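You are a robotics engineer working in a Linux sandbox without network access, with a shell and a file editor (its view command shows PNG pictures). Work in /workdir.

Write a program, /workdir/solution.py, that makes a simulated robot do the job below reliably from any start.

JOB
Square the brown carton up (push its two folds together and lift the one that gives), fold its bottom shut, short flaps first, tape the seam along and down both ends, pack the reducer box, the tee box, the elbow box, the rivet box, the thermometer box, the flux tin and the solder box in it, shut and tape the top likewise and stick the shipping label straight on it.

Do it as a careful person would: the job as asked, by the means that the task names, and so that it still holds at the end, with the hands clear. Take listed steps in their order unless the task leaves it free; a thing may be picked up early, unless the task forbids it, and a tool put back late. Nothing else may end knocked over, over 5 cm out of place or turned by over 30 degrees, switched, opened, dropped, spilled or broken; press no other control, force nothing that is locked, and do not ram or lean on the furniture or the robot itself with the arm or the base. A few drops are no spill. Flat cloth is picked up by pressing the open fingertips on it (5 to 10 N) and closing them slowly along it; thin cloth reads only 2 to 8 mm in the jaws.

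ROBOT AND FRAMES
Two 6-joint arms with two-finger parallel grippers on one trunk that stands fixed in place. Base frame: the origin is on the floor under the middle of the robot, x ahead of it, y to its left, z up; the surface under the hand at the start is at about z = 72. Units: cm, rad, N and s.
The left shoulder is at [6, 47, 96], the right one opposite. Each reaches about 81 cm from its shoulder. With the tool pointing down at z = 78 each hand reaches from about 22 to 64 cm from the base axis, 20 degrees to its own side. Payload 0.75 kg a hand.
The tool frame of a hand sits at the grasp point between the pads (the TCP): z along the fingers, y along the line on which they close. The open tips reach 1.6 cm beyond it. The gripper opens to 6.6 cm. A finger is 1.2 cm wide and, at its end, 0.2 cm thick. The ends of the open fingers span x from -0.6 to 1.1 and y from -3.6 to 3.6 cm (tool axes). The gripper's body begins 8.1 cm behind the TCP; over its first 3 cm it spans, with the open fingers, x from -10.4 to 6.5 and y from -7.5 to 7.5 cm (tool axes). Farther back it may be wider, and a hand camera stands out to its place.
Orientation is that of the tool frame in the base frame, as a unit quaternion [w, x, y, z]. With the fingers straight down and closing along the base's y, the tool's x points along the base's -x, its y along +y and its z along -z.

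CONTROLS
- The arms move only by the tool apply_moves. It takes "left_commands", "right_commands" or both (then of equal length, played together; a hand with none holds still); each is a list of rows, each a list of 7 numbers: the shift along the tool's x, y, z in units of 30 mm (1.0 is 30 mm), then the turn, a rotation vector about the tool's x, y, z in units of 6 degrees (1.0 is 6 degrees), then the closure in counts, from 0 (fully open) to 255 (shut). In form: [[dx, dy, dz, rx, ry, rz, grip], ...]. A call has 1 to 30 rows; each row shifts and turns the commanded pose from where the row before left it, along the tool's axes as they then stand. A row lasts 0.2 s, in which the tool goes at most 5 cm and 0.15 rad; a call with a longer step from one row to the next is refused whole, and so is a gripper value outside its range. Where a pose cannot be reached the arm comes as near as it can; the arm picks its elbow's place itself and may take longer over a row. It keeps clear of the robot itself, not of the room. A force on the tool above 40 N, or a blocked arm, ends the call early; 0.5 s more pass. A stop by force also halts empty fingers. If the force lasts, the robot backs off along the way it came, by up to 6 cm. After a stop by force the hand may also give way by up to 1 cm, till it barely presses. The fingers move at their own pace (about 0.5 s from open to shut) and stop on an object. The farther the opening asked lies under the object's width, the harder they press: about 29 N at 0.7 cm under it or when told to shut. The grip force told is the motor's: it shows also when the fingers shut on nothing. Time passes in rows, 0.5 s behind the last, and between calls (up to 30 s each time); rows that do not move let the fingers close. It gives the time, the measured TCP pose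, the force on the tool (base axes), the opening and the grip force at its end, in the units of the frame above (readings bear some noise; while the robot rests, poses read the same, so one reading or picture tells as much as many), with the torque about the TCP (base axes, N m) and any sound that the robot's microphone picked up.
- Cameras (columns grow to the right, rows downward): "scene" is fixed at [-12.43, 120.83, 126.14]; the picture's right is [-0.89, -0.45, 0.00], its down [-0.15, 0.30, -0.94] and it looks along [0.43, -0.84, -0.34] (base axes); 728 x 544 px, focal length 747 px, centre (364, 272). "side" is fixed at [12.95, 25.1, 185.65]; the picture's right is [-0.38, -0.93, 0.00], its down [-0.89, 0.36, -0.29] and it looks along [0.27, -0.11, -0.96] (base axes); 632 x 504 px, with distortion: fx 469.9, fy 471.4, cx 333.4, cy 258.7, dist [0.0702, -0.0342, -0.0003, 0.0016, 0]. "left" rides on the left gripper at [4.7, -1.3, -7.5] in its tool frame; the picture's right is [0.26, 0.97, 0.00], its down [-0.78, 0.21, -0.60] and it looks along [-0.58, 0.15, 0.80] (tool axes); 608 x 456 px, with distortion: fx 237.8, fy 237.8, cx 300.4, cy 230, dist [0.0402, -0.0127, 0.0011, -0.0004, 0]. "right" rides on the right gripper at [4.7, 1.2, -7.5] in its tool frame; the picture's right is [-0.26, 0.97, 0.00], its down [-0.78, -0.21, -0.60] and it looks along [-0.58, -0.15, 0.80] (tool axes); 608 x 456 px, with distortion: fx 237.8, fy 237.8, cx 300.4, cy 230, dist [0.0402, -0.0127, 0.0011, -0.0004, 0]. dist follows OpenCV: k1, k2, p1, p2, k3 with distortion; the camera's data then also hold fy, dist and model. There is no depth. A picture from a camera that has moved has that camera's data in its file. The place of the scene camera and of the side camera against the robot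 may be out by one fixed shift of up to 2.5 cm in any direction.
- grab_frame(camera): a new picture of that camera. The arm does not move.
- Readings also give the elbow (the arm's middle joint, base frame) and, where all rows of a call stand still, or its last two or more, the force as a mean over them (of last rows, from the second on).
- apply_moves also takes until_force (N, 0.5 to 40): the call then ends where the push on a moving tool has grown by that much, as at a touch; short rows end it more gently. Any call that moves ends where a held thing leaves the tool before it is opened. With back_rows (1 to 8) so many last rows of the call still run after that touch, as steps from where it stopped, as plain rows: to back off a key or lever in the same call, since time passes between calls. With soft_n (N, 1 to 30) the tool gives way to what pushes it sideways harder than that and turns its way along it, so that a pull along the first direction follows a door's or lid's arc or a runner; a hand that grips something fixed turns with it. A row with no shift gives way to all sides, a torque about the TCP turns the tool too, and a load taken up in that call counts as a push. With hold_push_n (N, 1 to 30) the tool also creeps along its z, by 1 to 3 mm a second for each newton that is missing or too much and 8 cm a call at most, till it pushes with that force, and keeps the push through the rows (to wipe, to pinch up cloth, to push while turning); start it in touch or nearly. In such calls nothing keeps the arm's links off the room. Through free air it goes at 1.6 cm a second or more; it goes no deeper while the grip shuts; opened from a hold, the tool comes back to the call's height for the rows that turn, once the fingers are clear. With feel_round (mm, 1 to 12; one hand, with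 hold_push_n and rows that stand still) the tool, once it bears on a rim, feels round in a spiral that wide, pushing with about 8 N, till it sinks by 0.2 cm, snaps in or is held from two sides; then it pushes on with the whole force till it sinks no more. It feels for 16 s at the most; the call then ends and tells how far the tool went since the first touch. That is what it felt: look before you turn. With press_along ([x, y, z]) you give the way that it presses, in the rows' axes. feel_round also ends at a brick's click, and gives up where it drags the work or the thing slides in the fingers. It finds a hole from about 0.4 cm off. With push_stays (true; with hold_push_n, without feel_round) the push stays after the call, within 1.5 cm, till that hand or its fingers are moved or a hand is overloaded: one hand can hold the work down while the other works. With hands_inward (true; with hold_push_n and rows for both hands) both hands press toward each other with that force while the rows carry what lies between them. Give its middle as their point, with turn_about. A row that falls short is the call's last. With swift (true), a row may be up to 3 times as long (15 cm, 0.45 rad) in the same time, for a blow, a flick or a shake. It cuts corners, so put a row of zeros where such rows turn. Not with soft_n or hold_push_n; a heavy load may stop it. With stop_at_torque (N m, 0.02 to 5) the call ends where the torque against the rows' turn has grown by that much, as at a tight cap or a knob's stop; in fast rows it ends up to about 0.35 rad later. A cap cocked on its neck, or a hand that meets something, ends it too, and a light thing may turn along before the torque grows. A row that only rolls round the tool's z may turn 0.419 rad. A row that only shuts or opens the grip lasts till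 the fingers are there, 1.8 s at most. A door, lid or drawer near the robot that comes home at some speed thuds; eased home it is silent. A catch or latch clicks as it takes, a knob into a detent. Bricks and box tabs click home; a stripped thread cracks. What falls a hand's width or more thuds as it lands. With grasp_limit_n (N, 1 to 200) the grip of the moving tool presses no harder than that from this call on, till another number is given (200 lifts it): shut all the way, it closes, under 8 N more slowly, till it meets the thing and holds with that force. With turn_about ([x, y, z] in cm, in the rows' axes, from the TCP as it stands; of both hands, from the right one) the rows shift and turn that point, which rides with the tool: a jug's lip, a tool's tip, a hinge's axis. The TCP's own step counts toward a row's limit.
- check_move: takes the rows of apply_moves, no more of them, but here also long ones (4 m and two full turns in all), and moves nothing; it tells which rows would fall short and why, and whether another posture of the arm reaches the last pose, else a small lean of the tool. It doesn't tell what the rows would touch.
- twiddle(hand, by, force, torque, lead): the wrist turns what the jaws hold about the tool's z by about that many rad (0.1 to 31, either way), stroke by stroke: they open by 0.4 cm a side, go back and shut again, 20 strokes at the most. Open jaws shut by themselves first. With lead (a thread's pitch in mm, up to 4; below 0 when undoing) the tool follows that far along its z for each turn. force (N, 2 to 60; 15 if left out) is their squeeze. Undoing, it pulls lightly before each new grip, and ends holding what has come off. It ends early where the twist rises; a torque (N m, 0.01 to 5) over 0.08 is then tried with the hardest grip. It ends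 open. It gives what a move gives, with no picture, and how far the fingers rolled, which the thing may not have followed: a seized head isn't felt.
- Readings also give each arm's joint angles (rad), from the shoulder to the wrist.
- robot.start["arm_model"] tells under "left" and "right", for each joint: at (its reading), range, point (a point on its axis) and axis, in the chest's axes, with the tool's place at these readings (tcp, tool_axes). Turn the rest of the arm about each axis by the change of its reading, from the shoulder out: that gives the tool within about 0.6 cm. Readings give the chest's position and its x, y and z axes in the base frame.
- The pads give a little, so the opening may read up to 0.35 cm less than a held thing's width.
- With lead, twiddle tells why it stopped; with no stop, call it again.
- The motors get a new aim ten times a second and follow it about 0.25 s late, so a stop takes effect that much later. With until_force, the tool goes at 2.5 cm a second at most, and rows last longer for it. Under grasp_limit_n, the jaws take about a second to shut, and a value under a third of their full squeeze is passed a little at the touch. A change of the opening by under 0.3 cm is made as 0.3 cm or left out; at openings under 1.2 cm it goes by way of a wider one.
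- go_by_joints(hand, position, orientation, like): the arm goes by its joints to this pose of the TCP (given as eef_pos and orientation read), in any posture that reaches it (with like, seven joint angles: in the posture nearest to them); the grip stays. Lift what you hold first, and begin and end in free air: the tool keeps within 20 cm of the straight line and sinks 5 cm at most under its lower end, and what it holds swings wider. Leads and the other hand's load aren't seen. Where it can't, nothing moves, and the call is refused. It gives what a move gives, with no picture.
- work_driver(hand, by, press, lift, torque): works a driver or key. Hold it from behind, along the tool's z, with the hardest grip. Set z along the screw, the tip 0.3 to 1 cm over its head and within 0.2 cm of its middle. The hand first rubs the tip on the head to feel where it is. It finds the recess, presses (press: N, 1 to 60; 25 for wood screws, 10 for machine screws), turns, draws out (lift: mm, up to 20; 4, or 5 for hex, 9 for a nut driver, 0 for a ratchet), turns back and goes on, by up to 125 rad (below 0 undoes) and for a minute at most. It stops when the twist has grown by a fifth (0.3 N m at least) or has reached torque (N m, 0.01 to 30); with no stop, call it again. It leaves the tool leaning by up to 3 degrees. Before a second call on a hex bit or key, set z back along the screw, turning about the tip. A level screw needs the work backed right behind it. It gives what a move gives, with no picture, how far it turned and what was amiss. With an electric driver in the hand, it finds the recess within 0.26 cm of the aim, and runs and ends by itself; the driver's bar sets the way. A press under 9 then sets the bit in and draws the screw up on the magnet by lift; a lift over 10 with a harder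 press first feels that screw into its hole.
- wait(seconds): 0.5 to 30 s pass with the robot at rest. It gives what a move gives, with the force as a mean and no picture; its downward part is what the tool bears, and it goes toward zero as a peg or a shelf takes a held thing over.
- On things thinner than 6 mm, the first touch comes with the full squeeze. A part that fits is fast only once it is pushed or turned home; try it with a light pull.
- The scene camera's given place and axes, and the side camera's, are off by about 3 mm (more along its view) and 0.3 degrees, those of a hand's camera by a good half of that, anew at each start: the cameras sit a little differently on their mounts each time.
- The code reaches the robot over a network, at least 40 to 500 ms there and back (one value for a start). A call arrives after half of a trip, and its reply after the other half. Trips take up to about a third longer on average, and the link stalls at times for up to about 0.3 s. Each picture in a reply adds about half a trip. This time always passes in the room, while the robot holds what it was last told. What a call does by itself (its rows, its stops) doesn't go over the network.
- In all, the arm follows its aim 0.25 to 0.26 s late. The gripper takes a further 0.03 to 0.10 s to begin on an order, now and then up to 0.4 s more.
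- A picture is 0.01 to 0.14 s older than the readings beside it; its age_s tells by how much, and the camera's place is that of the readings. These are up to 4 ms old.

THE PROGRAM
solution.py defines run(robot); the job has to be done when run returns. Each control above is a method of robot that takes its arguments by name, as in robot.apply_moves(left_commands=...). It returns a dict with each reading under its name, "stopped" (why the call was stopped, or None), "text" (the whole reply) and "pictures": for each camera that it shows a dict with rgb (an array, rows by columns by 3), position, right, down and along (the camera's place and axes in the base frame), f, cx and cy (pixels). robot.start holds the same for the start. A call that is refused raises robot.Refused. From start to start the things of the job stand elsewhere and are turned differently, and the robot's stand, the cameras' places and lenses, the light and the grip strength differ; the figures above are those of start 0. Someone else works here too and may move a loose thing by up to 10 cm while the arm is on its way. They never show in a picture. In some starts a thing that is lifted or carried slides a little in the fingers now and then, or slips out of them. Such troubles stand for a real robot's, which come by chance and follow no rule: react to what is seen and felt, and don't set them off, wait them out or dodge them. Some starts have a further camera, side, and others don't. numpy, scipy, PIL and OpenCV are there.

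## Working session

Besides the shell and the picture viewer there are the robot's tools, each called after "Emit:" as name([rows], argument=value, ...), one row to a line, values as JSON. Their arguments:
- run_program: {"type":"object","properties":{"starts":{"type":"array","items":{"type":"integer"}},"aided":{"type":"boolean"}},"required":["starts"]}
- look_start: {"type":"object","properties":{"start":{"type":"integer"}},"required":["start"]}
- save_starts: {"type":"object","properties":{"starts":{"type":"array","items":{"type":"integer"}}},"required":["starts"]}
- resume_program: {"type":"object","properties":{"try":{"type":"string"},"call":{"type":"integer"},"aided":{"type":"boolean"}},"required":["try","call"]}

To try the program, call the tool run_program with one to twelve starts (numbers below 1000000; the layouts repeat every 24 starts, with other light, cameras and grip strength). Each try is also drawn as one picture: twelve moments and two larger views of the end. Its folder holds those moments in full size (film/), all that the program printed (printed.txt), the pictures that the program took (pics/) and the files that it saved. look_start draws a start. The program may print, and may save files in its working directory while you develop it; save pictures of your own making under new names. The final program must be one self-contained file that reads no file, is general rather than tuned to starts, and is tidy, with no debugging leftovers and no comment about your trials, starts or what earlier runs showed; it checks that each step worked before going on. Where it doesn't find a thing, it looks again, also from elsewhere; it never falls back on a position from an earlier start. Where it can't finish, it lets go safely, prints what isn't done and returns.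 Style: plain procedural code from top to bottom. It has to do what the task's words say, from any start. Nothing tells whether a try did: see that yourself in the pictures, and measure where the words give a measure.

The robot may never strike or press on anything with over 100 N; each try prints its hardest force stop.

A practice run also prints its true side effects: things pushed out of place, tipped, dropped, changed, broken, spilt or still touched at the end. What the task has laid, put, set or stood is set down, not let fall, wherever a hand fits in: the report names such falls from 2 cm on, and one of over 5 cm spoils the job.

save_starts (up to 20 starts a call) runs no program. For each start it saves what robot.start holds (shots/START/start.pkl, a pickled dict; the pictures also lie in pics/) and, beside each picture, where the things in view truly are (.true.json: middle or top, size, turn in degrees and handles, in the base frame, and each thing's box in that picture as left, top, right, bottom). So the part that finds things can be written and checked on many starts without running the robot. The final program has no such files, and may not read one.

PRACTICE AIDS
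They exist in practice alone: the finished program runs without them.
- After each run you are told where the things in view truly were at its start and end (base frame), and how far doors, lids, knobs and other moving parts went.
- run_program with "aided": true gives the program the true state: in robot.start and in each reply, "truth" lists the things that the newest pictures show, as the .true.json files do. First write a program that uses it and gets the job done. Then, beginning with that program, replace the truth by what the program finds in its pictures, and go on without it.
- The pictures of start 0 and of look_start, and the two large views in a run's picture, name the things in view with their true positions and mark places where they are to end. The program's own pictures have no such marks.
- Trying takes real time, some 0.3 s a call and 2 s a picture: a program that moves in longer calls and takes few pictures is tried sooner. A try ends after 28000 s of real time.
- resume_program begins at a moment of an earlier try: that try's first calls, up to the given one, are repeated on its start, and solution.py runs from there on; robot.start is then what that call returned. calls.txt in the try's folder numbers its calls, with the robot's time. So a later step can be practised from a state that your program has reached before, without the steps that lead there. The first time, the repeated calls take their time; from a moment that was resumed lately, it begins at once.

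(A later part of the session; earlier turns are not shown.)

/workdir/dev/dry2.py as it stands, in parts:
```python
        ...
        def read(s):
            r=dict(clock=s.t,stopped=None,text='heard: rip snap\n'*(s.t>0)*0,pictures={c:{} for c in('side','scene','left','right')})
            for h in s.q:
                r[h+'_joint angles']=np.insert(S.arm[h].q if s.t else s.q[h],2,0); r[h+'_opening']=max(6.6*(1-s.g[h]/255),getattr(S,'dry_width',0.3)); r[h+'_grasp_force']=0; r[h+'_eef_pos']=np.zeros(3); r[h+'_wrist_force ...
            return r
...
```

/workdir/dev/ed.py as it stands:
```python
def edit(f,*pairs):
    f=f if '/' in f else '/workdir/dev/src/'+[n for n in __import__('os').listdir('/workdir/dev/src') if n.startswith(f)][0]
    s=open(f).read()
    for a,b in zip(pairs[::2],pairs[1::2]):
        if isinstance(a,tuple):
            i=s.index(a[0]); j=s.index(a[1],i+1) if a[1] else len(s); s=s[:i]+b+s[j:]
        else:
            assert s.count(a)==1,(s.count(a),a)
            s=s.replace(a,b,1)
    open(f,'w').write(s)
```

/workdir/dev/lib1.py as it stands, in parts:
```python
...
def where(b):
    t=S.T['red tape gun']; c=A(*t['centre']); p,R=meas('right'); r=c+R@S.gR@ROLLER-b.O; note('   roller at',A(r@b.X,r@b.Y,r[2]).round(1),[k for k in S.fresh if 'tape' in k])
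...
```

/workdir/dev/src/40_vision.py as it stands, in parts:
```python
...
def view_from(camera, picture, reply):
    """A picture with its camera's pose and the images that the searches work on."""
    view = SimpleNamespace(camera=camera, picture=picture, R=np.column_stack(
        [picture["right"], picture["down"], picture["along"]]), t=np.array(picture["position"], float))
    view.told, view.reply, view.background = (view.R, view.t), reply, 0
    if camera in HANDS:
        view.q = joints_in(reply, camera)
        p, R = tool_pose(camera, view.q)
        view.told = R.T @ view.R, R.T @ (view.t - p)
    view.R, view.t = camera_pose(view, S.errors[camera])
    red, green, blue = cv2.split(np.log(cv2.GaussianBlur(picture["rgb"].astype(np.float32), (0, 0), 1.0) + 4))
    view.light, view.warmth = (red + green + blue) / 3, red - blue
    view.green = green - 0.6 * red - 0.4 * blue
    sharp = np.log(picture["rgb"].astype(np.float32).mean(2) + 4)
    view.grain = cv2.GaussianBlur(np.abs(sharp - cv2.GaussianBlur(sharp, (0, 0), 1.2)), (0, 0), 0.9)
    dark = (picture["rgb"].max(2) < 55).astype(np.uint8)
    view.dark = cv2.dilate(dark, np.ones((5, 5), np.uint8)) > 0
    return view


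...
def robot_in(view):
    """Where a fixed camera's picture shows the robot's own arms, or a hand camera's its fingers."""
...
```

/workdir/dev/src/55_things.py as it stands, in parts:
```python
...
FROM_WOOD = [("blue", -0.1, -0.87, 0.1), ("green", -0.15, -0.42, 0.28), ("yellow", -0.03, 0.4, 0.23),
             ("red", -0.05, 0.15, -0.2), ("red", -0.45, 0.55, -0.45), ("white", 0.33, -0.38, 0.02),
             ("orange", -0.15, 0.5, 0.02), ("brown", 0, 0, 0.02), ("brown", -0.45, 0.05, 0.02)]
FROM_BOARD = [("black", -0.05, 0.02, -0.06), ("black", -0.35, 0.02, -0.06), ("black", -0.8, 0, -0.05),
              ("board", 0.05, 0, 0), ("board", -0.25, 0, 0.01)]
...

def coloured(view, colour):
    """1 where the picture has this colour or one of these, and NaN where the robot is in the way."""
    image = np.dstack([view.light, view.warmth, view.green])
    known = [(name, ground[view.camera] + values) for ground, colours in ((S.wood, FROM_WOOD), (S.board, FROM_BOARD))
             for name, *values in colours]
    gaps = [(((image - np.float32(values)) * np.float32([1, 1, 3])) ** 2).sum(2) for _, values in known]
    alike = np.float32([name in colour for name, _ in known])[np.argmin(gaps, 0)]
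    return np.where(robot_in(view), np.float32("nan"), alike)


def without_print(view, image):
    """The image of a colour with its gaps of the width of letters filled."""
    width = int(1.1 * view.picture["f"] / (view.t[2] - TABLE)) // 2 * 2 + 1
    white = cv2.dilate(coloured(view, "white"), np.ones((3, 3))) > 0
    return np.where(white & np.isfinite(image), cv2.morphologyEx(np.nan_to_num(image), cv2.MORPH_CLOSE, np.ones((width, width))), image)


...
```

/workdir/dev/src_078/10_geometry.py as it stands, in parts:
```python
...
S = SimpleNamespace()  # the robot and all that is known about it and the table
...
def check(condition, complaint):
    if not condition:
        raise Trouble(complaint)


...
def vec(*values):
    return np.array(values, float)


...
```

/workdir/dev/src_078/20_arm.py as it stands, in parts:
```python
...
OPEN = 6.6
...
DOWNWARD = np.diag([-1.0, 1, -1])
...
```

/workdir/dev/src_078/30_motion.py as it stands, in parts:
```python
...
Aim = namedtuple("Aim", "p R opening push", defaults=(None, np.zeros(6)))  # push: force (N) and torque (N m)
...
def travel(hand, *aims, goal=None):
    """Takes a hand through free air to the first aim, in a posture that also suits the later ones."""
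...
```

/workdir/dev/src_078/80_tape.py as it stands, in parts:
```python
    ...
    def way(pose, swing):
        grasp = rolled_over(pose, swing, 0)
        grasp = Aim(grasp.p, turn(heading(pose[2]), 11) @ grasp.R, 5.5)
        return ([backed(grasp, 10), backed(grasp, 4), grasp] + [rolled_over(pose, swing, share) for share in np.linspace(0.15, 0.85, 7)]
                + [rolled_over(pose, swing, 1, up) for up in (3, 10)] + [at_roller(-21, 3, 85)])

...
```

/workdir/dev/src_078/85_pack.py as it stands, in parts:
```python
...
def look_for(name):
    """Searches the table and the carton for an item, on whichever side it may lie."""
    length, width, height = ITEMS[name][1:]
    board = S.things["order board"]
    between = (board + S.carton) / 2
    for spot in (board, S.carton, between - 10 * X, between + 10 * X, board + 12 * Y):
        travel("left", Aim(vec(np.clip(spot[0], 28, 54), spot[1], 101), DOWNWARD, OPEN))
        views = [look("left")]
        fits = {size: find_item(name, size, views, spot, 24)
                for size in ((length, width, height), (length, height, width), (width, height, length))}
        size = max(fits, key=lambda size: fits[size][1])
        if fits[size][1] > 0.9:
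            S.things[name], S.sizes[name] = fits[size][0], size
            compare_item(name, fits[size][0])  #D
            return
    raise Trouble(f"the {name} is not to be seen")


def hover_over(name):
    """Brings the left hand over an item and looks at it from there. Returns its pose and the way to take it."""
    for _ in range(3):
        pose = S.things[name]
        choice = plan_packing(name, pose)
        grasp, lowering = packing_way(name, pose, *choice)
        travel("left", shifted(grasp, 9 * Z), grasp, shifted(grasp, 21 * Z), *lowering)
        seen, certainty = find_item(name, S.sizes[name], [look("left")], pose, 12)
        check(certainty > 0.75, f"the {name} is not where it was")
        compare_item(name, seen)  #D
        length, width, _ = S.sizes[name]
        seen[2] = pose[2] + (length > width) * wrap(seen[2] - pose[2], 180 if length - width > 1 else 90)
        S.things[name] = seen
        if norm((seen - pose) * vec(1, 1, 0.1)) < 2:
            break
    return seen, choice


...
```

View /tmp/m.png

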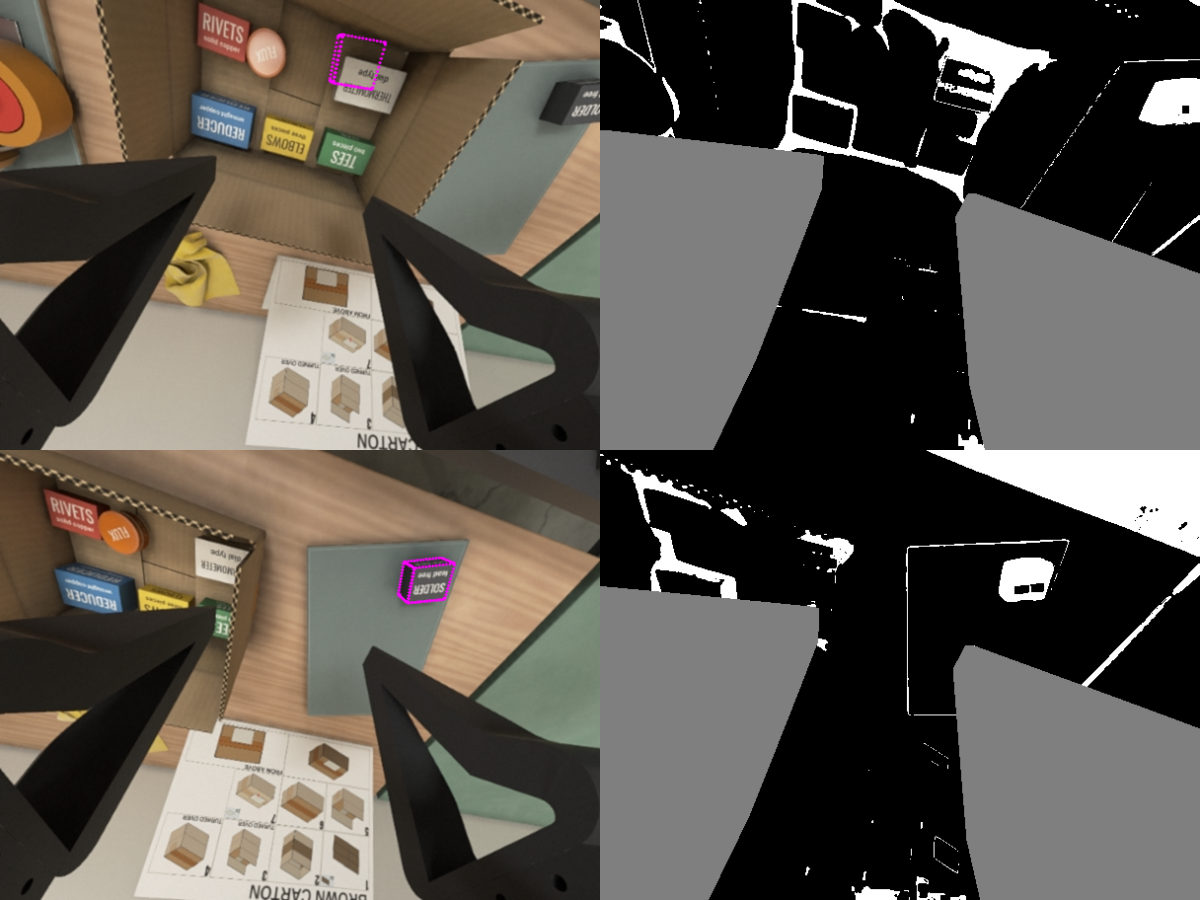

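```bash
cd /workdir/dev && cat > /tmp/e.py <<'E'
exec(open('ed.py').read())
edit('85','''    for spot in (board, S.carton, between - 10 * X, between + 10 * X, board + 12 * Y):
        travel("left", Aim(vec(np.clip(spot[0], 28, 54), spot[1], 101), DOWNWARD, OPEN))''','''    for spot in (board - 9 * X, board + 5 * X, between - 11 * X, between + 7 * X, S.carton - 3 * X, board + 14 * Y):
        travel("left", Aim(vec(np.clip(spot[0], 26, 54), spot[1], 101), DOWNWARD, OPEN))''','check(certainty > 0.75,','check(certainty > 0.85,')
edit('55',('def coloured(view, colour):','def without_print'),'''def coloured(view, colour):
    """1 where the picture has this colour or one of these, and NaN where the robot is in the way."""
    known = [(name, ground[view.camera] + values) for ground, colours in ((S.wood, FROM_WOOD), (S.board, FROM_BOARD))
             for name, *values in colours]
    if view.nearest is None:
        image = np.dstack([view.light, view.warmth, view.green])
        view.nearest = np.argmin([(((image - np.float32(values)) * np.float32([1, 1, 3])) ** 2).sum(2) for _, values in known], 0)
    return np.where(robot_in(view), np.float32("nan"), np.float32([name in colour for name, _ in known])[view.nearest])


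''')
edit('40','view.told, view.reply, view.background = (view.R, view.t), reply, 0','view.told, view.reply, view.background, view.nearest = (view.R, view.t), reply, 0, None')
E
python3 /tmp/e.py; sed -n '/CHECKPOINT 1 /,/CHECKPOINT 2 /p' ../runs/078_start7/log.txt | grep -vE "stand_back|park|found" | cut -c1-235 | head -62
```

```text
CHECKPOINT 1 square the carton up call 17 cpu 15
squaring [38.9 0.6 -90.2] [0.4 0.2 0.1] best [41 0.1 -90 ] -0.08
[21 46] place_flat_carton:1278 l p[37.7 23 81.4] d[0.3 0.2 0.1] a1 F[1 -0 2] o0.00
[22 49] place_flat_carton:1279 r p[39 -18.5 83.6] d[-0 -0.1 0.3] a1 F[1 1 3] o6.59
[23] THINGS carton[0.3 -0.1 -0.2] order[0.6 0.1 0.1] tape[0.1 -0.8 -0.2] tape[-0.1 -0.3 0 ] label[0.3 -0.8 -0.2] reducer[0.7 -0.1 0.2] tee[0.6 -0.1 0 ] elbow[0.6 0 0.4] rivet[0.6 -0.1 -0.6] thermometer[0.7 0 0.2] flux[0.6 0 -29 ] missi
squaring [38.8 0.4 -90.2] [0.3 0.2 0.1] best [41 -0.1 -90 ] -0.08
[24 53] square_up:1319 l p[37.4 22.8 78.7] d[-0 0.1 -0 ] a1 F[1 -1 2] o0.00 r p[39.1 -18.5 79.7] d[0.1 -0 0.2] a0 F[1 1 2] o6.59
[25 54] square_up:1320 l p[37.4 22.7 75.7] d[0 0 0] a0 F[0 0 2] o0.00 r p[39 -18.4 76.6] d[-0 0.1 0.1] a1 F[1 1 1] o6.59
[26 56] square_up:1322 l p[37.4 22.8 73.7] d[-0 0.1 0 ] a0 F[-8 6 15] o0.00 r p[38.6 -18.6 74.2] d[-0.4 -0.1 -0.3] a1 F[-4 -5 4] o6.59
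[27 58] square_up:1323 l p[37.4 22.7 73.8] d[-0 0 0.1] a0 F[-9 7 14] o0.00 r p[38.8 -16.9 74.4] d[-0.2 0.1 -0.2] a1 F[-4 -4 3] o6.59
felt {'left': 0.05955583337586745, 'right': -0.15182754420513334}
[28 60] lift:1310 l p[37.7 22.7 73.8] d[0.4 -0 0.1] a1 F[-1 13 0] o0.00 r p[38.7 -16.9 74.2] d[-0.3 0.4 -0.1] a1 F[3 -9 7] o6.59
overshoot (2, 12, 0) 0.4
[29 64] lift:1310 l p[37.8 22.6 73.8] d[0.4 -0.1 0.1] a1 F[-2 20 -0] o0.00 r p[38.3 -16.4 79.3] d[-0.7 -0.3 -0.8] a3 F[-1 -21 -2] o6.62
overshoot (22, 18, 3) -0.2
[30 67] lift:1310 l p[38.1 20.2 74.2] d[0.7 1.2 -0.2] a2 F[-4 15 2] o0.00 r p[38.8 -14.5 86.6] d[-0.3 -0 -0.2] a1 F[-2 -10 2] o6.59
overshoot (50, 7, 4) -1.2
[31 70] lift:1310 l p[38.3 16.8 74.1] d[0.9 1.3 -0.3] a2 F[4 6 -2] o0.00 r p[39.3 -7.9 91.5] d[0.2 -0 0.8] a1 F[-2 -9 18] o6.59
overshoot (90, 3, 12) -1.4
[32 72] lift:1310 l p[37.7 17 74.2] d[0.3 -5.7 0.4] a17 F[-1 1 1] o0.00 r p[39.2 -8.4 91.7] d[0.2 8.9 17.4] a4 F[-4 -7 -1] o6.59 STOP row 6 (right hand): the force on the tool passed its limit at 46 N (the readings are from after the
TROUBLE square the carton up stopped in row 6 (right hand): the force on the tool passed its limit at 46 N (the readings are from after the stop); the commanded pose is now the measured one clock: 72.3 left_eef_pos: [37.3, 16.48, 74.45
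[34] truth (array([39.2, 2.8, 81.3]), 89.0) left wall=85
TUBE 32 [38.8 5.4 83.6] [0.56, 0.82, 1.02, 0.47] (array([38.1, -1.6, 75.7]), 84.0)
squaring [37.9 -3 -96.4] [9.9 11.2 12.2] best [41 -0 -90] -0.08
[42 94] drag_flat_carton:1264 l p[39.2 12 90.9] d[-0.1 -0.1 0.1] a0 F[-4 4 0] o0.00
[43 97] drag_flat_carton:1264 r p[36 -18 91.7] d[-0 0.1 0.3] a0 F[-3 -3 -1] o0.00
[44 98] drag_flat_carton:1265 l p[39.3 12 85.4] d[0 -0.1 0.1] a0 F[-0 -1 2] o0.00 r p[36 -17.9 86.2] d[0 0.2 0.3] a0 F[2 1 2] o0.00
[45 105] drag_flat_carton:1266 l p[40.9 15 81.6] d[0.1 -0.2 -0.2] a1 F[-0 -1 -4] o0.00 r p[41.1 -15.2 81.9] d[0.3 -0 -0.5] a1 F[-0 1 -5] o0.00
[46 108] drag_flat_carton:1266 l p[40.8 15.1 88.7] d[0.1 -0.1 -0.1] a0 F[1 -1 -4] o0.00 r p[41 -15.2 88.9] d[0.2 0 -0.5] a1 F[0 0 -4] o0.00
[47 111] place_flat_carton:1278 l p[36.9 22.1 81.3] d[-0.1 -0.2 0 ] a0 F[1 0 2] o0.00
[48 114] place_flat_carton:1279 r p[38.9 -18.9 91.3] d[0.1 0 -0.4] a0 F[4 4 -2] o6.59
TUBE 2 [40.2 10 95.2] [0.79, 0.68, 0.55, 0.43] (array([40.7, 1.4, 72.9]), 95.0) left wall=2
squaring [41 1.6 -84.8] [1.3 1.5 4 ] best [41 0.1 -90 ] -0.08
[50 121] drag_flat_carton:1264 l p[39.7 16.4 82.3] d[0.3 -0.3 0.1] a0 F[-4 4 1] o0.00
[51 124] drag_flat_carton:1264 r p[42.4 -13.3 83.2] d[0.2 0.2 0.3] a0 F[-5 -4 2] o0.00
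[52 125] drag_flat_carton:1265 l p[39.5 16.5 76.9] d[0.1 -0.1 0.1] a0 F[0 -0 2] o0.00 r p[42.2 -13.5 77.6] d[0 0.1 0.2] a0 F[0 0 2] o0.00
[53 130] drag_flat_carton:1266 l p[40.9 14.6 79.9] d[-0.1 0.1 -0.4] a0 F[0 0 -4] o0.00 r p[40.5 -15.9 80.5] d[-0.1 0 -0.3] a0 F[-1 0 -4] o0.00
[54 133] place_flat_carton:1278 l p[36.8 22.3 81 ] d[-0.2 0 -0.3] a0 F[5 -3 -3] o0.00
[55 136] place_flat_carton:1279 r p[38.6 -18.8 83 ] d[-0.1 0.1 -0.2] a0 F[6 6 -3] o6.59
[56] THINGS carton[0.4 -0.1 -0.3] missing ['solder box']
squaring [41 -0.5 -91.3] [-0.1 -0 0.5] best [41 0 -90] -0.08
[57 140] square_up:1319 l p[37.4 21.8 78.8] d[-0.1 -0 0.1] a1 F[-3 1 3] o0.00 r p[38.3 -19.2 79.7] d[-0.1 0.2 0.2] a0 F[1 2 3] o6.59
[58 141] square_up:1320 l p[37.8 21.7 75.8] d[0.3 -0.1 0.1] a1 F[-3 2 2] o0.00 r p[38.3 -19.2 76.6] d[-0 0.2 0.1] a0 F[1 2 3] o6.59
[59 142] square_up:1321 l p[37.3 21.9 75.5] d[-0.2 0 -0.2] a1 F[-1 -0 2] o0.00 r p[38.3 -19.8 76.3] d[-0.1 -0.4 -0.2] a1 F[-3 -2 3] o6.59
[60 144] square_up:1321 l p[37.4 21.9 75.4] d[-0.2 0.1 -0.3] a0 F[4 -2 -4] o0.00 r p[38.5 -19.4 76.4] d[0.2 -0 -0.1] a0 F[-0 0 -4] o6.59
[61 145] square_up:1322 l p[37.8 21.6 74 ] d[0.3 -0.3 0.3] a1 F[-3 2 2] o0.00 r p[38.5 -19.3 74.8] d[0.2 0.1 0.3] a1 F[-2 -2 3] o6.59
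[62 147] square_up:1323 l p[37.8 21.6 74 ] d[0.3 -0.3 0.3] a1 F[-1 2 3] o0.00 r p[38.5 -18.1 74.6] d[0.1 -0.2 0.1] a0 F[-4 -7 3] o6.59
felt {'left': 0.2639127580226841, 'right': 0.12251124969296256}
[63 149] lift:1310 l p[36.6 19.6 74.6] d[-0.9 -2.2 0.6] a2 F[-0 1 -2] o0.00 r p[36.9 -16.2 74.8] d[-1.5 2 0.2] a2 F[1 0 -4] o6.59
overshoot (2, 12, 0) 4.2
TROUBLE square the carton up a finger has slipped off the carton's fold
[65] truth (array([40.5, 1.9, 72.7]), 85.0) left wall=2
TUBE 2 [41.9 10.3 85.5] [0.82, 0.7, 0.58, 0.49] (array([40.6, 1.8, 73 ]), 85.0) left wall=3
squaring [41.2 1.8 -94.5] [2.6 2.7 2.9] best [41 -0.2 -90 ] -0.08
[73 172] drag_flat_carton:1264 l p[42.1 16.5 82.5] d[-0.1 -0.4 0.2] a1 F[-4 3 1] o0.00
[74 175] drag_flat_carton:1264 r p[40.1 -13 83 ] d[0.3 0.3 0.1] a0 F[-1 -1 1] o0.00
[75 176] drag_flat_carton:1265 l p[42.2 16.8 76.9] d[-0 -0.1 0.2] a0 F[0 -1 2] o0.00 r p[39.9 -13.4 77.6] d[0.1 -0 0.2] a0 F[1 1 3] o0.00
[76 181] drag_flat_carton:1266 l p[41 15.1 80 ] d[0.2 0.1 -0.3] a0 F[0 -1 -4] o0.00 r p[41 -15.7 80.6] d[0.2 -0.3 -0.3] a1 F[-0 1 -4] o0.00
[77 184] place_flat_carton:1278 l p[37.1 22.1 81.1] d[0.1 0 -0.2] a0 F[6 -2 -1] o0.00
[78 187] place_flat_carton:1279 r p[38.8 -19.4 82.9] d[0.1 -0.2 -0.3] a0 F[5 4 -3] o6.59
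[79] THINGS carton[0.5 -0.6 0.4] missing ['solder box']
squaring [41.2 -0.8 -91.6] [0 0.2 0.7] best [41 -0.3 -90 ] -0.08
```

```bash
cd /workdir && for d in runs/07[0128]_start*; do echo -n "${d:5} "; sed -n '/CHECKPOINT 1 /,/CHECKPOINT 2 /p' $d/log.txt | grep -E "^felt|^overshoot|TROUBLE|^lock angle" | sed -E "s/felt \{'left': (-?[0-9]\.[0-9]{1,2})[0-9]*, 'right': (-?[0-9]\.[0-9]{1,2})[0-9]*\}/| felt \1 \2/; s/overshoot \(([0-9]+),[^)]*\)/\1:/; s/TROUBLE square the carton up (.{22}).*/T[\1]/" | tr '\n' ' '; echo; done; grep -h "square_up:1322" runs/07[28]_start*/log.txt | cut -c1-170
```

```text
070_start15 | felt -0.03 -0.04 2: 0.7 22: 0.7 50: 0.3 90: 0.1 
070_start16 | felt 0.08 -0.35 2: 1.0 22: 0.3 50: -0.4 90: -0.8 
070_start2 | felt -0.08 -0.27 2: 0.1 22: -0.3 50: -0.7 90: -0.5 
070_start8 | felt 0.00 -0.12 2: 0.7 22: 0.4 50: 0.2 90: 0.2 
071_start16 | felt -0.00 -0.29 2: 1.0 22: 0.1 50: -3.7 T[the carton does not gi] | felt 0.3 -0.34 2: 0.9 22: 0.5 50: -0.3 90: 0.0 lock angle 104 
071_start2 | felt -0.13 -0.21 2: 0.1 22: -1.0 T[stopped in row 4 (righ] | felt 0.12 -0.22 2: 0.0 22: -0.4 50: -0.7 90: -0.4 lock angle 103 
071_start23 | felt 0.06 -0.04 2: 0.2 22: -0.2 T[stopped in row 7 (left] | felt 0.03 -0.15 2: 0.2 22: -0.2 50: -0.7 90: -0.7 lock angle 102 
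071_start8 | felt -0.00 -0.11 2: 0.7 22: 0.5 50: 0.2 90: 0.2 lock angle 93 lock angle 102 
072_start11 | felt -0.09 -0.18 2: 4.5 T[a finger has slipped o] | felt -0.05 -0.23 2: 0.6 22: 0.4 50: -0.5 90: -0.4 lock angle 98 lock angle 98 lock angle 98 
072_start16 | felt -0.04 -0.15 2: 1.0 22: 0.5 50: -0.5 90: -0.2 lock angle 104 
072_start2 | felt -0.07 -0.33 2: 3.3 T[a finger has slipped o] | felt 0.02 -0.13 2: -0.0 22: -0.3 50: -0.6 90: -0.1 lock angle 67 lock angle 84 lock angle 102 
072_start5 | felt 0.3 -0.37 2: 0.8 22: 0.4 50: -0.9 90: -1.2 lock angle 96 lock angle 99 lock angle 100 
078_start11 | felt -0.03 -0.14 2: 0.4 22: 0.2 50: -0.5 90: -0.1 lock angle 97 lock angle 98 lock angle 98 
078_start16 | felt -0.01 -0.09 2: 1.0 22: 0.5 50: -0.5 90: -0.1 lock angle 104 
078_start20 | felt -0.02 0.15 2: 1.2 22: 1.0 50: 0.1 90: 0.1 lock angle 101 
078_start7 | felt 0.05 -0.15 2: 0.4 22: -0.2 50: -1.2 90: -1.4 T[stopped in row 6 (righ] | felt 0.26 0.12 2: 4.2 T[a finger has slipped o] | felt 0.01 -0.16 2: 0.4 22: -0.0 50: -1.3 90: -1.2 lock angle 101 
[31 62] square_up:1322 l p[37.3 18.6 73.6] d[-0 0.1 -0.1] a0 F[-5 6 10] o0.00 r p[38.8 -22.8 74.3] d[-0.1 -0.1 -0.2] a1 F[-4 -4 3] o6.59
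[142 216] square_up:1322 l p[36.7 18.1 73.6] d[0.1 -0 -0.1] a0 F[-3 2 3] o0.00 r p[38.9 -22.9 74.4] d[-0 0.1 -0.1] a0 F[-2 -1 2] o6.55
CLEAR square_up:1322 right tape board 0.2
[32 65] square_up:1322 l p[42 27.1 73.7] d[0.1 0.1 0 ] a0 F[-5 2 4] o0.00 r p[43.9 -13.9 74.5] d[-0.4 0.3 -0.1] a0 F[-5 -4 5] o6.59
CLEAR square_up:1322 left reducer box 0.2
[32 64] square_up:1322 l p[35.7 30 73.7] d[0.1 0.1 0 ] a0 F[-2 2 4] o0.00 r p[38.2 -11.4 74.3] d[0.1 -0.1 -0.2] a0 F[-1 -1 2] o6.60
CLEAR square_up:1322 left reducer box 0.2
[106 206] square_up:1322 l p[36.1 30.1 73.8] d[0.3 0.1 0.1] a1 F[-3 2 3] o0.00 r p[37.7 -11.1 74.5] d[-0.1 0.1 -0.1] a0 F[-1 -2 2] o6.56
[32 63] square_up:1322 l p[36.5 16.5 74.1] d[0 -0.1 0.4] a0 F[-10 13 21] o0.00 r p[39.1 -24.5 74.2] d[-0.2 0 -0.3] a0 F[-3 -2 4] o6.56
[31 60] square_up:1322 l p[37.2 18.8 73.6] d[-0.1 0 -0.1] a0 F[-4 4 5] o0.00 r p[38.7 -22.6 74.2] d[-0.1 -0.1 -0.3] a1 F[-4 -3 3] o6.59
CLEAR square_up:1322 right tape board 0.1
[32 64] square_up:1322 l p[41.2 27 73.7] d[0.3 0 0 ] a1 F[-0 1 2] o0.00 r p[42.5 -13.8 74.5] d[-0.3 0.4 0 ] a1 F[-3 -4 5] o6.59
[31 66] square_up:1322 l p[37.4 25 73.7] d[0.2 0 -0 ] a0 F[-3 3 3] o0.00 r p[38.6 -16.1 74.4] d[-0.2 0.2 -0.1] a0 F[-4 -4 2] o6.58
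[26 56] square_up:1322 l p[37.4 22.8 73.7] d[-0 0.1 0 ] a0 F[-8 6 15] o0.00 r p[38.6 -18.6 74.2] d[-0.4 -0.1 -0.3] a1 F[-4 -5 4] o6.59
[61 145] square_up:1322 l p[37.8 21.6 74 ] d[0.3 -0.3 0.3] a1 F[-3 2 2] o0.00 r p[38.5 -19.3 74.8] d[0.2 0.1 0.3] a1 F[-2 -2 3] o6.59
[84 196] square_up:1322 l p[37.8 21.7 73.8] d[0 0.1 0.1] a0 F[-9 7 14] o0.00 r p[38.2 -19.6 74.3] d[-0.1 0 -0.2] a1 F[-3 -3 4] o6.59
```

```bash
cd /workdir && for d in 072_start11 072_start2; do grep -m1 -B7 -A2 "TROUBLE square" runs/$d/log.txt | cut -c1-200; done; grep -m1 -B5 -A2 "TROUBLE square" runs/071_start16/log.txt | cut -c1-200;  diff <(sed -n '/^def at_left_fold/,/^def on_carton/p' dev/src_072/70_carton.py) <(sed -n '/^def at_left_fold/,/^def on_carton/p' dev/src/70_carton.py); grep -A6 -m1 "lock_square.*SEEN\|SEEN lock" runs/078_start11/log.txt | cut -c1-200
```

```text
[113 161] experiment:2330 l p[35.5 14.8 74.6] d[-1.8 -3.7 1 ] a3 F[-1 4 6] o0.00 r p[36.6 -18 75.2] d[-2.3 3.5 0.2] a4 F[-1 -7 -4] o6.61
[115 163] experiment:2330 l p[35.4 14.7 74.6] d[-1.9 -3.8 1 ] a3 F[-3 8 12] o0.00 r p[36.7 -17.8 75.8] d[-2.3 3.5 -0 ] a5 F[2 -4 -8] o6.61
[117 165] experiment:2330 l p[35.8 15.2 74.5] d[-1.5 -3.3 0.9] a3 F[2 -1 2] o0.00 r p[37 -17.9 76.2] d[-1.9 3.5 0.4] a4 F[-1 -1 -4] o6.59
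[119 167] experiment:2332 l p[36.7 16.3 74.6] d[-0.6 -2.2 0.9] a2 F[-4 -8 12] o0.00 r p[38.8 -20.6 74.4] d[-0.1 0.9 0.1] a1 F[-1 2 2] o6.61
EXP 23 0 2.0/1.20 2.0/1.20 2.0/1.20 2.0/1.70 2.0/1.20 rest 2.0 free 2.9
[121 169] lift:1310 l p[36.7 16.4 74.5] d[-0.6 -2.1 0.9] a2 F[-2 4 12] o0.00 r p[37.7 -19.2 74.4] d[-1.2 2.4 0.1] a2 F[-3 -2 1] o6.59
overshoot (2, 12, 0) 4.5
TROUBLE square the carton up a finger has slipped off the carton's fold
[123] truth (array([40.6, 0.8, 72.7]), 80.0) left wall=2
[124 172] stand_back:2167 l p[36.9 16.6 74.5] d[-0.4 -1.9 0.8] a2 F[-2 -6 10] o2.48
[60 98] experiment:2330 l p[35.1 26.9 74.1] d[-0.5 -2.7 0.6] a3 F[-2 0 6] o0.00 r p[35.1 -7 76.1] d[-2.9 3 0.4] a4 F[1 1 -3] o6.60
[62 100] experiment:2332 l p[35.5 27.7 74.1] d[-0.1 -1.9 0.7] a2 F[-4 -9 15] o0.00 r p[37 -8.7 74.4] d[-1 1.5 0.2] a2 F[-0 7 8] o6.60
EXP 24 -90 2.0/1.20 2.0/1.20 2.0/1.20 2.0/1.60 2.0/1.20 rest 2.0 free 0.6
EXP skip 23 0 0.1
CLEAR lift:1310 left reducer box -0.4
[64 105] lift:1310 l p[35.2 28.1 74.4] d[-0.4 -1.8 0.8] a2 F[-5 2 14] o0.00 r p[37 -8.6 74.4] d[-1.1 1.5 0.2] a2 F[1 -2 4] o6.58
overshoot (2, 12, 0) 3.3
TROUBLE square the carton up a finger has slipped off the carton's fold
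[66] truth (array([39 , 11.8, 72.7]), 84.0) left wall=2
CLEAR stand_back:2167 left reducer box 0.1
CLEAR lift:1296 right tape board 0.2
[33 70] lift:1296 l p[41.1 25.6 73.8] d[0.3 0.3 0.1] a2 F[-4 20 1] o0.00 r p[41.5 -13.1 78.8] d[-1.3 0.3 -1.2] a3 F[0 -17 -4] o6.61
overshoot (22, 18, 3) 0.1
[34 72] lift:1296 l p[41.9 23.6 73.7] d[1.1 2.5 -0.2] a3 F[-3 20 1] o0.00 r p[43 -14.1 85.4] d[0.2 -1.2 -1.2] a3 F[-1 -16 -1] o6.59
overshoot (50, 7, 4) -3.7
TROUBLE square the carton up the carton does not give
[36] truth (array([43.5, 2.9, 78.5]), 89.0) left wall=2
[37 75] stand_back:2144 l p[42.1 23.5 73.7] d[1.3 2.3 -0.2] a2 F[-6 14 6] o2.50
[48] SEEN lock_square:1390 [41.4 -0.4 88.8] [0 0 0 0] 0.93 moved [0.9 0.8 0 ] err [0.5 0.6 -0.2] z 80.85 left wall=93
[49 105] lock_square:1393 l p[37 7.2 81.9] d[-1 -0.3 -0.5] a2 F[-12 4 5] o0.00
[50] SEEN lock_square:1394 [41.7 -0.5 87.8] [100 0 0 0] 0.83 moved [0.2 -0.1 -1 ] err [0.5 0.6 -0.2] z 80.85 left b=105 left wall=92
lock angle 97
[51 108] lock_square:1393 l p[37.4 7 81.9] d[-0.9 -0.4 -0.5] a1 F[-12 5 5] o0.00
[52] SEEN lock_square:1394 [41.9 -0.7 87.2] [100 0 0 0] 0.82 moved [0.2 -0.2 -0.6] err [0.5 0.5 0.2] z 80.85 left b=106 left wall=92
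lock angle 98
```

```bash
cd /workdir && for d in 078_start20 078_start11 078_start16 078_start7; do echo == $d; grep -E "take_gun:18(3[0-9]|4[0-9])|gun err|put_gun_back|GRIP" runs/$d/log.txt | grep -v CLEAR | grep -E "put_gun_back|GRIP.*" | tail -7 | cut -c1-200; python3 - <<E
import pickle,glob
last=None
for f in sorted(glob.glob('/workdir/runs/$d/v/*_side.pkl')):
    t=pickle.load(open(f,'rb'))['T'].get('red tape gun')
    if t and t.get('tilt',0)<5 and t['centre'][2]<77:
        k=(t['centre'][:2],t['yaw'])
        if k!=last: print(f[-12:-9],k,end=' ')
        last=k
print()
E
done
```

```text
== 078_start20
[391] GRIP true centre [6.2 -2.3 0.2] pivot -5 twist -0.3 seen centre [5.8 -1.8 -0 ] x [-7.1 -1.2 0.7 0.7] seat [-4.2 -0 1 0 ]
[427 856] put_gun_back:1794 r p[43.4 -16.7 105.4] d[0.2 -0.1 -0.2] a1 F[-4 -2 -4] o2.48 tz16
[428] GRIP true centre [7.2 -0.7 0.7] pivot -8 twist 11.7 seen centre [6.5 -0.8 0.7] x [-20.5 8.2 1.1 2.3] seat [-12.3 11.1 1.5 0 ]
[429 860] put_gun_back:1796 r p[43.9 -21.2 91.3] d[0.1 0.1 -0.1] a3 F[-5 -1 -2] o2.47 tz44
[430 864] put_gun_back:1797 r p[40.1 -28.3 76.5] d[0.1 0.1 0.2] a0 F[1 -1 0] o2.23 tz-3
[431 866] put_gun_back:1799 r p[39.9 -28.3 76.4] d[-0.1 0.1 0 ] a0 F[2 0 1] o4.54 tz-4
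[432 867] put_gun_back:1801 r p[38.6 -31.8 87.8] d[-0.1 0 0.1] a0 F[-1 -0 -5] o4.54
004 ([46.5, -24.6], 8.0) 182 ([45.5, -23.9], 19.0) 435 ([45.3, -23.3], 33.0) 
== 078_start11
[143] GRIP true centre [5.6 -2.2 -0.6] pivot -5 twist -0.2 seen centre [5.8 -1.8 -0.3] x [-2.7 0.5 0.7 -0 ] seat [-1.6 -0 1 -0 ]
[179 334] put_gun_back:1794 r p[43.5 -19.3 113.8] d[0 -0.3 -0 ] a1 F[-5 -2 -5] o2.34 tz16
[180] GRIP true centre [6.6 -1.2 -0.4] pivot -6 twist 7.8 seen centre [6.7 -1.2 0.1] x [-8.8 6.7 1.2 0.8] seat [-5.3 7 1.7 0 ]
[181 337] put_gun_back:1796 r p[43.6 -27.3 91.7] d[0.1 -0.1 0.1] a3 F[-4 0 -1] o2.34 tz45
[182 342] put_gun_back:1797 r p[36.9 -34.6 76.7] d[0 0.2 0.1] a2 F[1 0 0] o2.18 tz-14
[183 343] put_gun_back:1799 r p[36.8 -34.7 76.6] d[-0 0 0] a0 F[2 1 4] o4.48 tz-2
[184 344] put_gun_back:1801 r p[35.8 -37.4 87.9] d[-0.1 -0.1 -0.3] a0 F[-1 -0 -3] o4.48
020 ([43.2, -32.2], 1.0) 208 ([43.0, -31.9], 9.0) 
== 078_start16
[177 345] put_gun_back:1794 r p[44 -16.5 113.3] d[0.2 0.1 -0 ] a0 F[-6 -2 -5] o2.40 tz20
[178] GRIP true centre [6.8 -1 0.1] pivot -6 twist 9.9 seen centre [5.7 -1 0.5] x [-17.8 6.1 0.5 2.8] seat [-10.7 9 0.7 0 ]
[179 349] put_gun_back:1796 r p[46.2 -26 91.3] d[0.3 0.1 0.1] a3 F[-5 -0 -2] o2.38 tz41
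[180 354] put_gun_back:1797 r p[40.8 -24.2 76.8] d[-0.1 0.1 0.2] a1 F[1 1 1] o2.21 tz-14
[181 355] put_gun_back:1799 r p[40.8 -24.4 76.5] d[-0.1 -0 -0 ] a0 F[-1 0 2] o4.50 tz2
LIMIT put_gun_back:1801 right joint 4 -0.00
[182 357] put_gun_back:1801 r p[38.6 -26.7 87.8] d[0.1 0.1 -0.3] a0 F[6 3 -2] o4.50
004 ([47.1, -22.7], -5.0) 186 ([46.8, -22.2], 3.0) 209 ([47.5, -23.7], 6.0) 
== 078_start7
[191] GRIP true centre [5.5 -1.6 0.2] pivot -7 twist -0.9 seen centre [5 -1.8 -0.2] x [-4.6 -0.1 0.1 0.2] seat [-2.7 -0 0.2 0 ]
[230 500] put_gun_back:1794 r p[44.3 -18.4 112.7] d[-0 -0 -0.4] a1 F[-6 -1 -5] o2.20 tz18
[231] GRIP true centre [5.9 -1.3 0.5] pivot -8 twist 1.5 seen centre [5.3 -1.8 -0.2] x [-4.9 2.5 0.4 0.1] seat [-2.9 0 0.5 0 ]
[232 503] put_gun_back:1796 r p[42.4 -26.2 91.1] d[-0 -0 -0.1] a3 F[-5 -0 -1] o2.20 tz31
[233 508] put_gun_back:1797 r p[36.4 -30.5 76.7] d[-0.1 0.3 -0 ] a1 F[0 0 1] o2.16 tz-6
[234 510] put_gun_back:1799 r p[36.4 -30.6 76.5] d[-0.2 0.2 -0.2] a0 F[2 0 2] o4.46 tz-8
[235 511] put_gun_back:1801 r p[35.9 -32.9 88.1] d[-0 0.3 -0.3] a0 F[-1 1 -4] o4.46
004 ([41.9, -28.2], 0.0) 260 ([41.9, -28.6], -1.0) 
```

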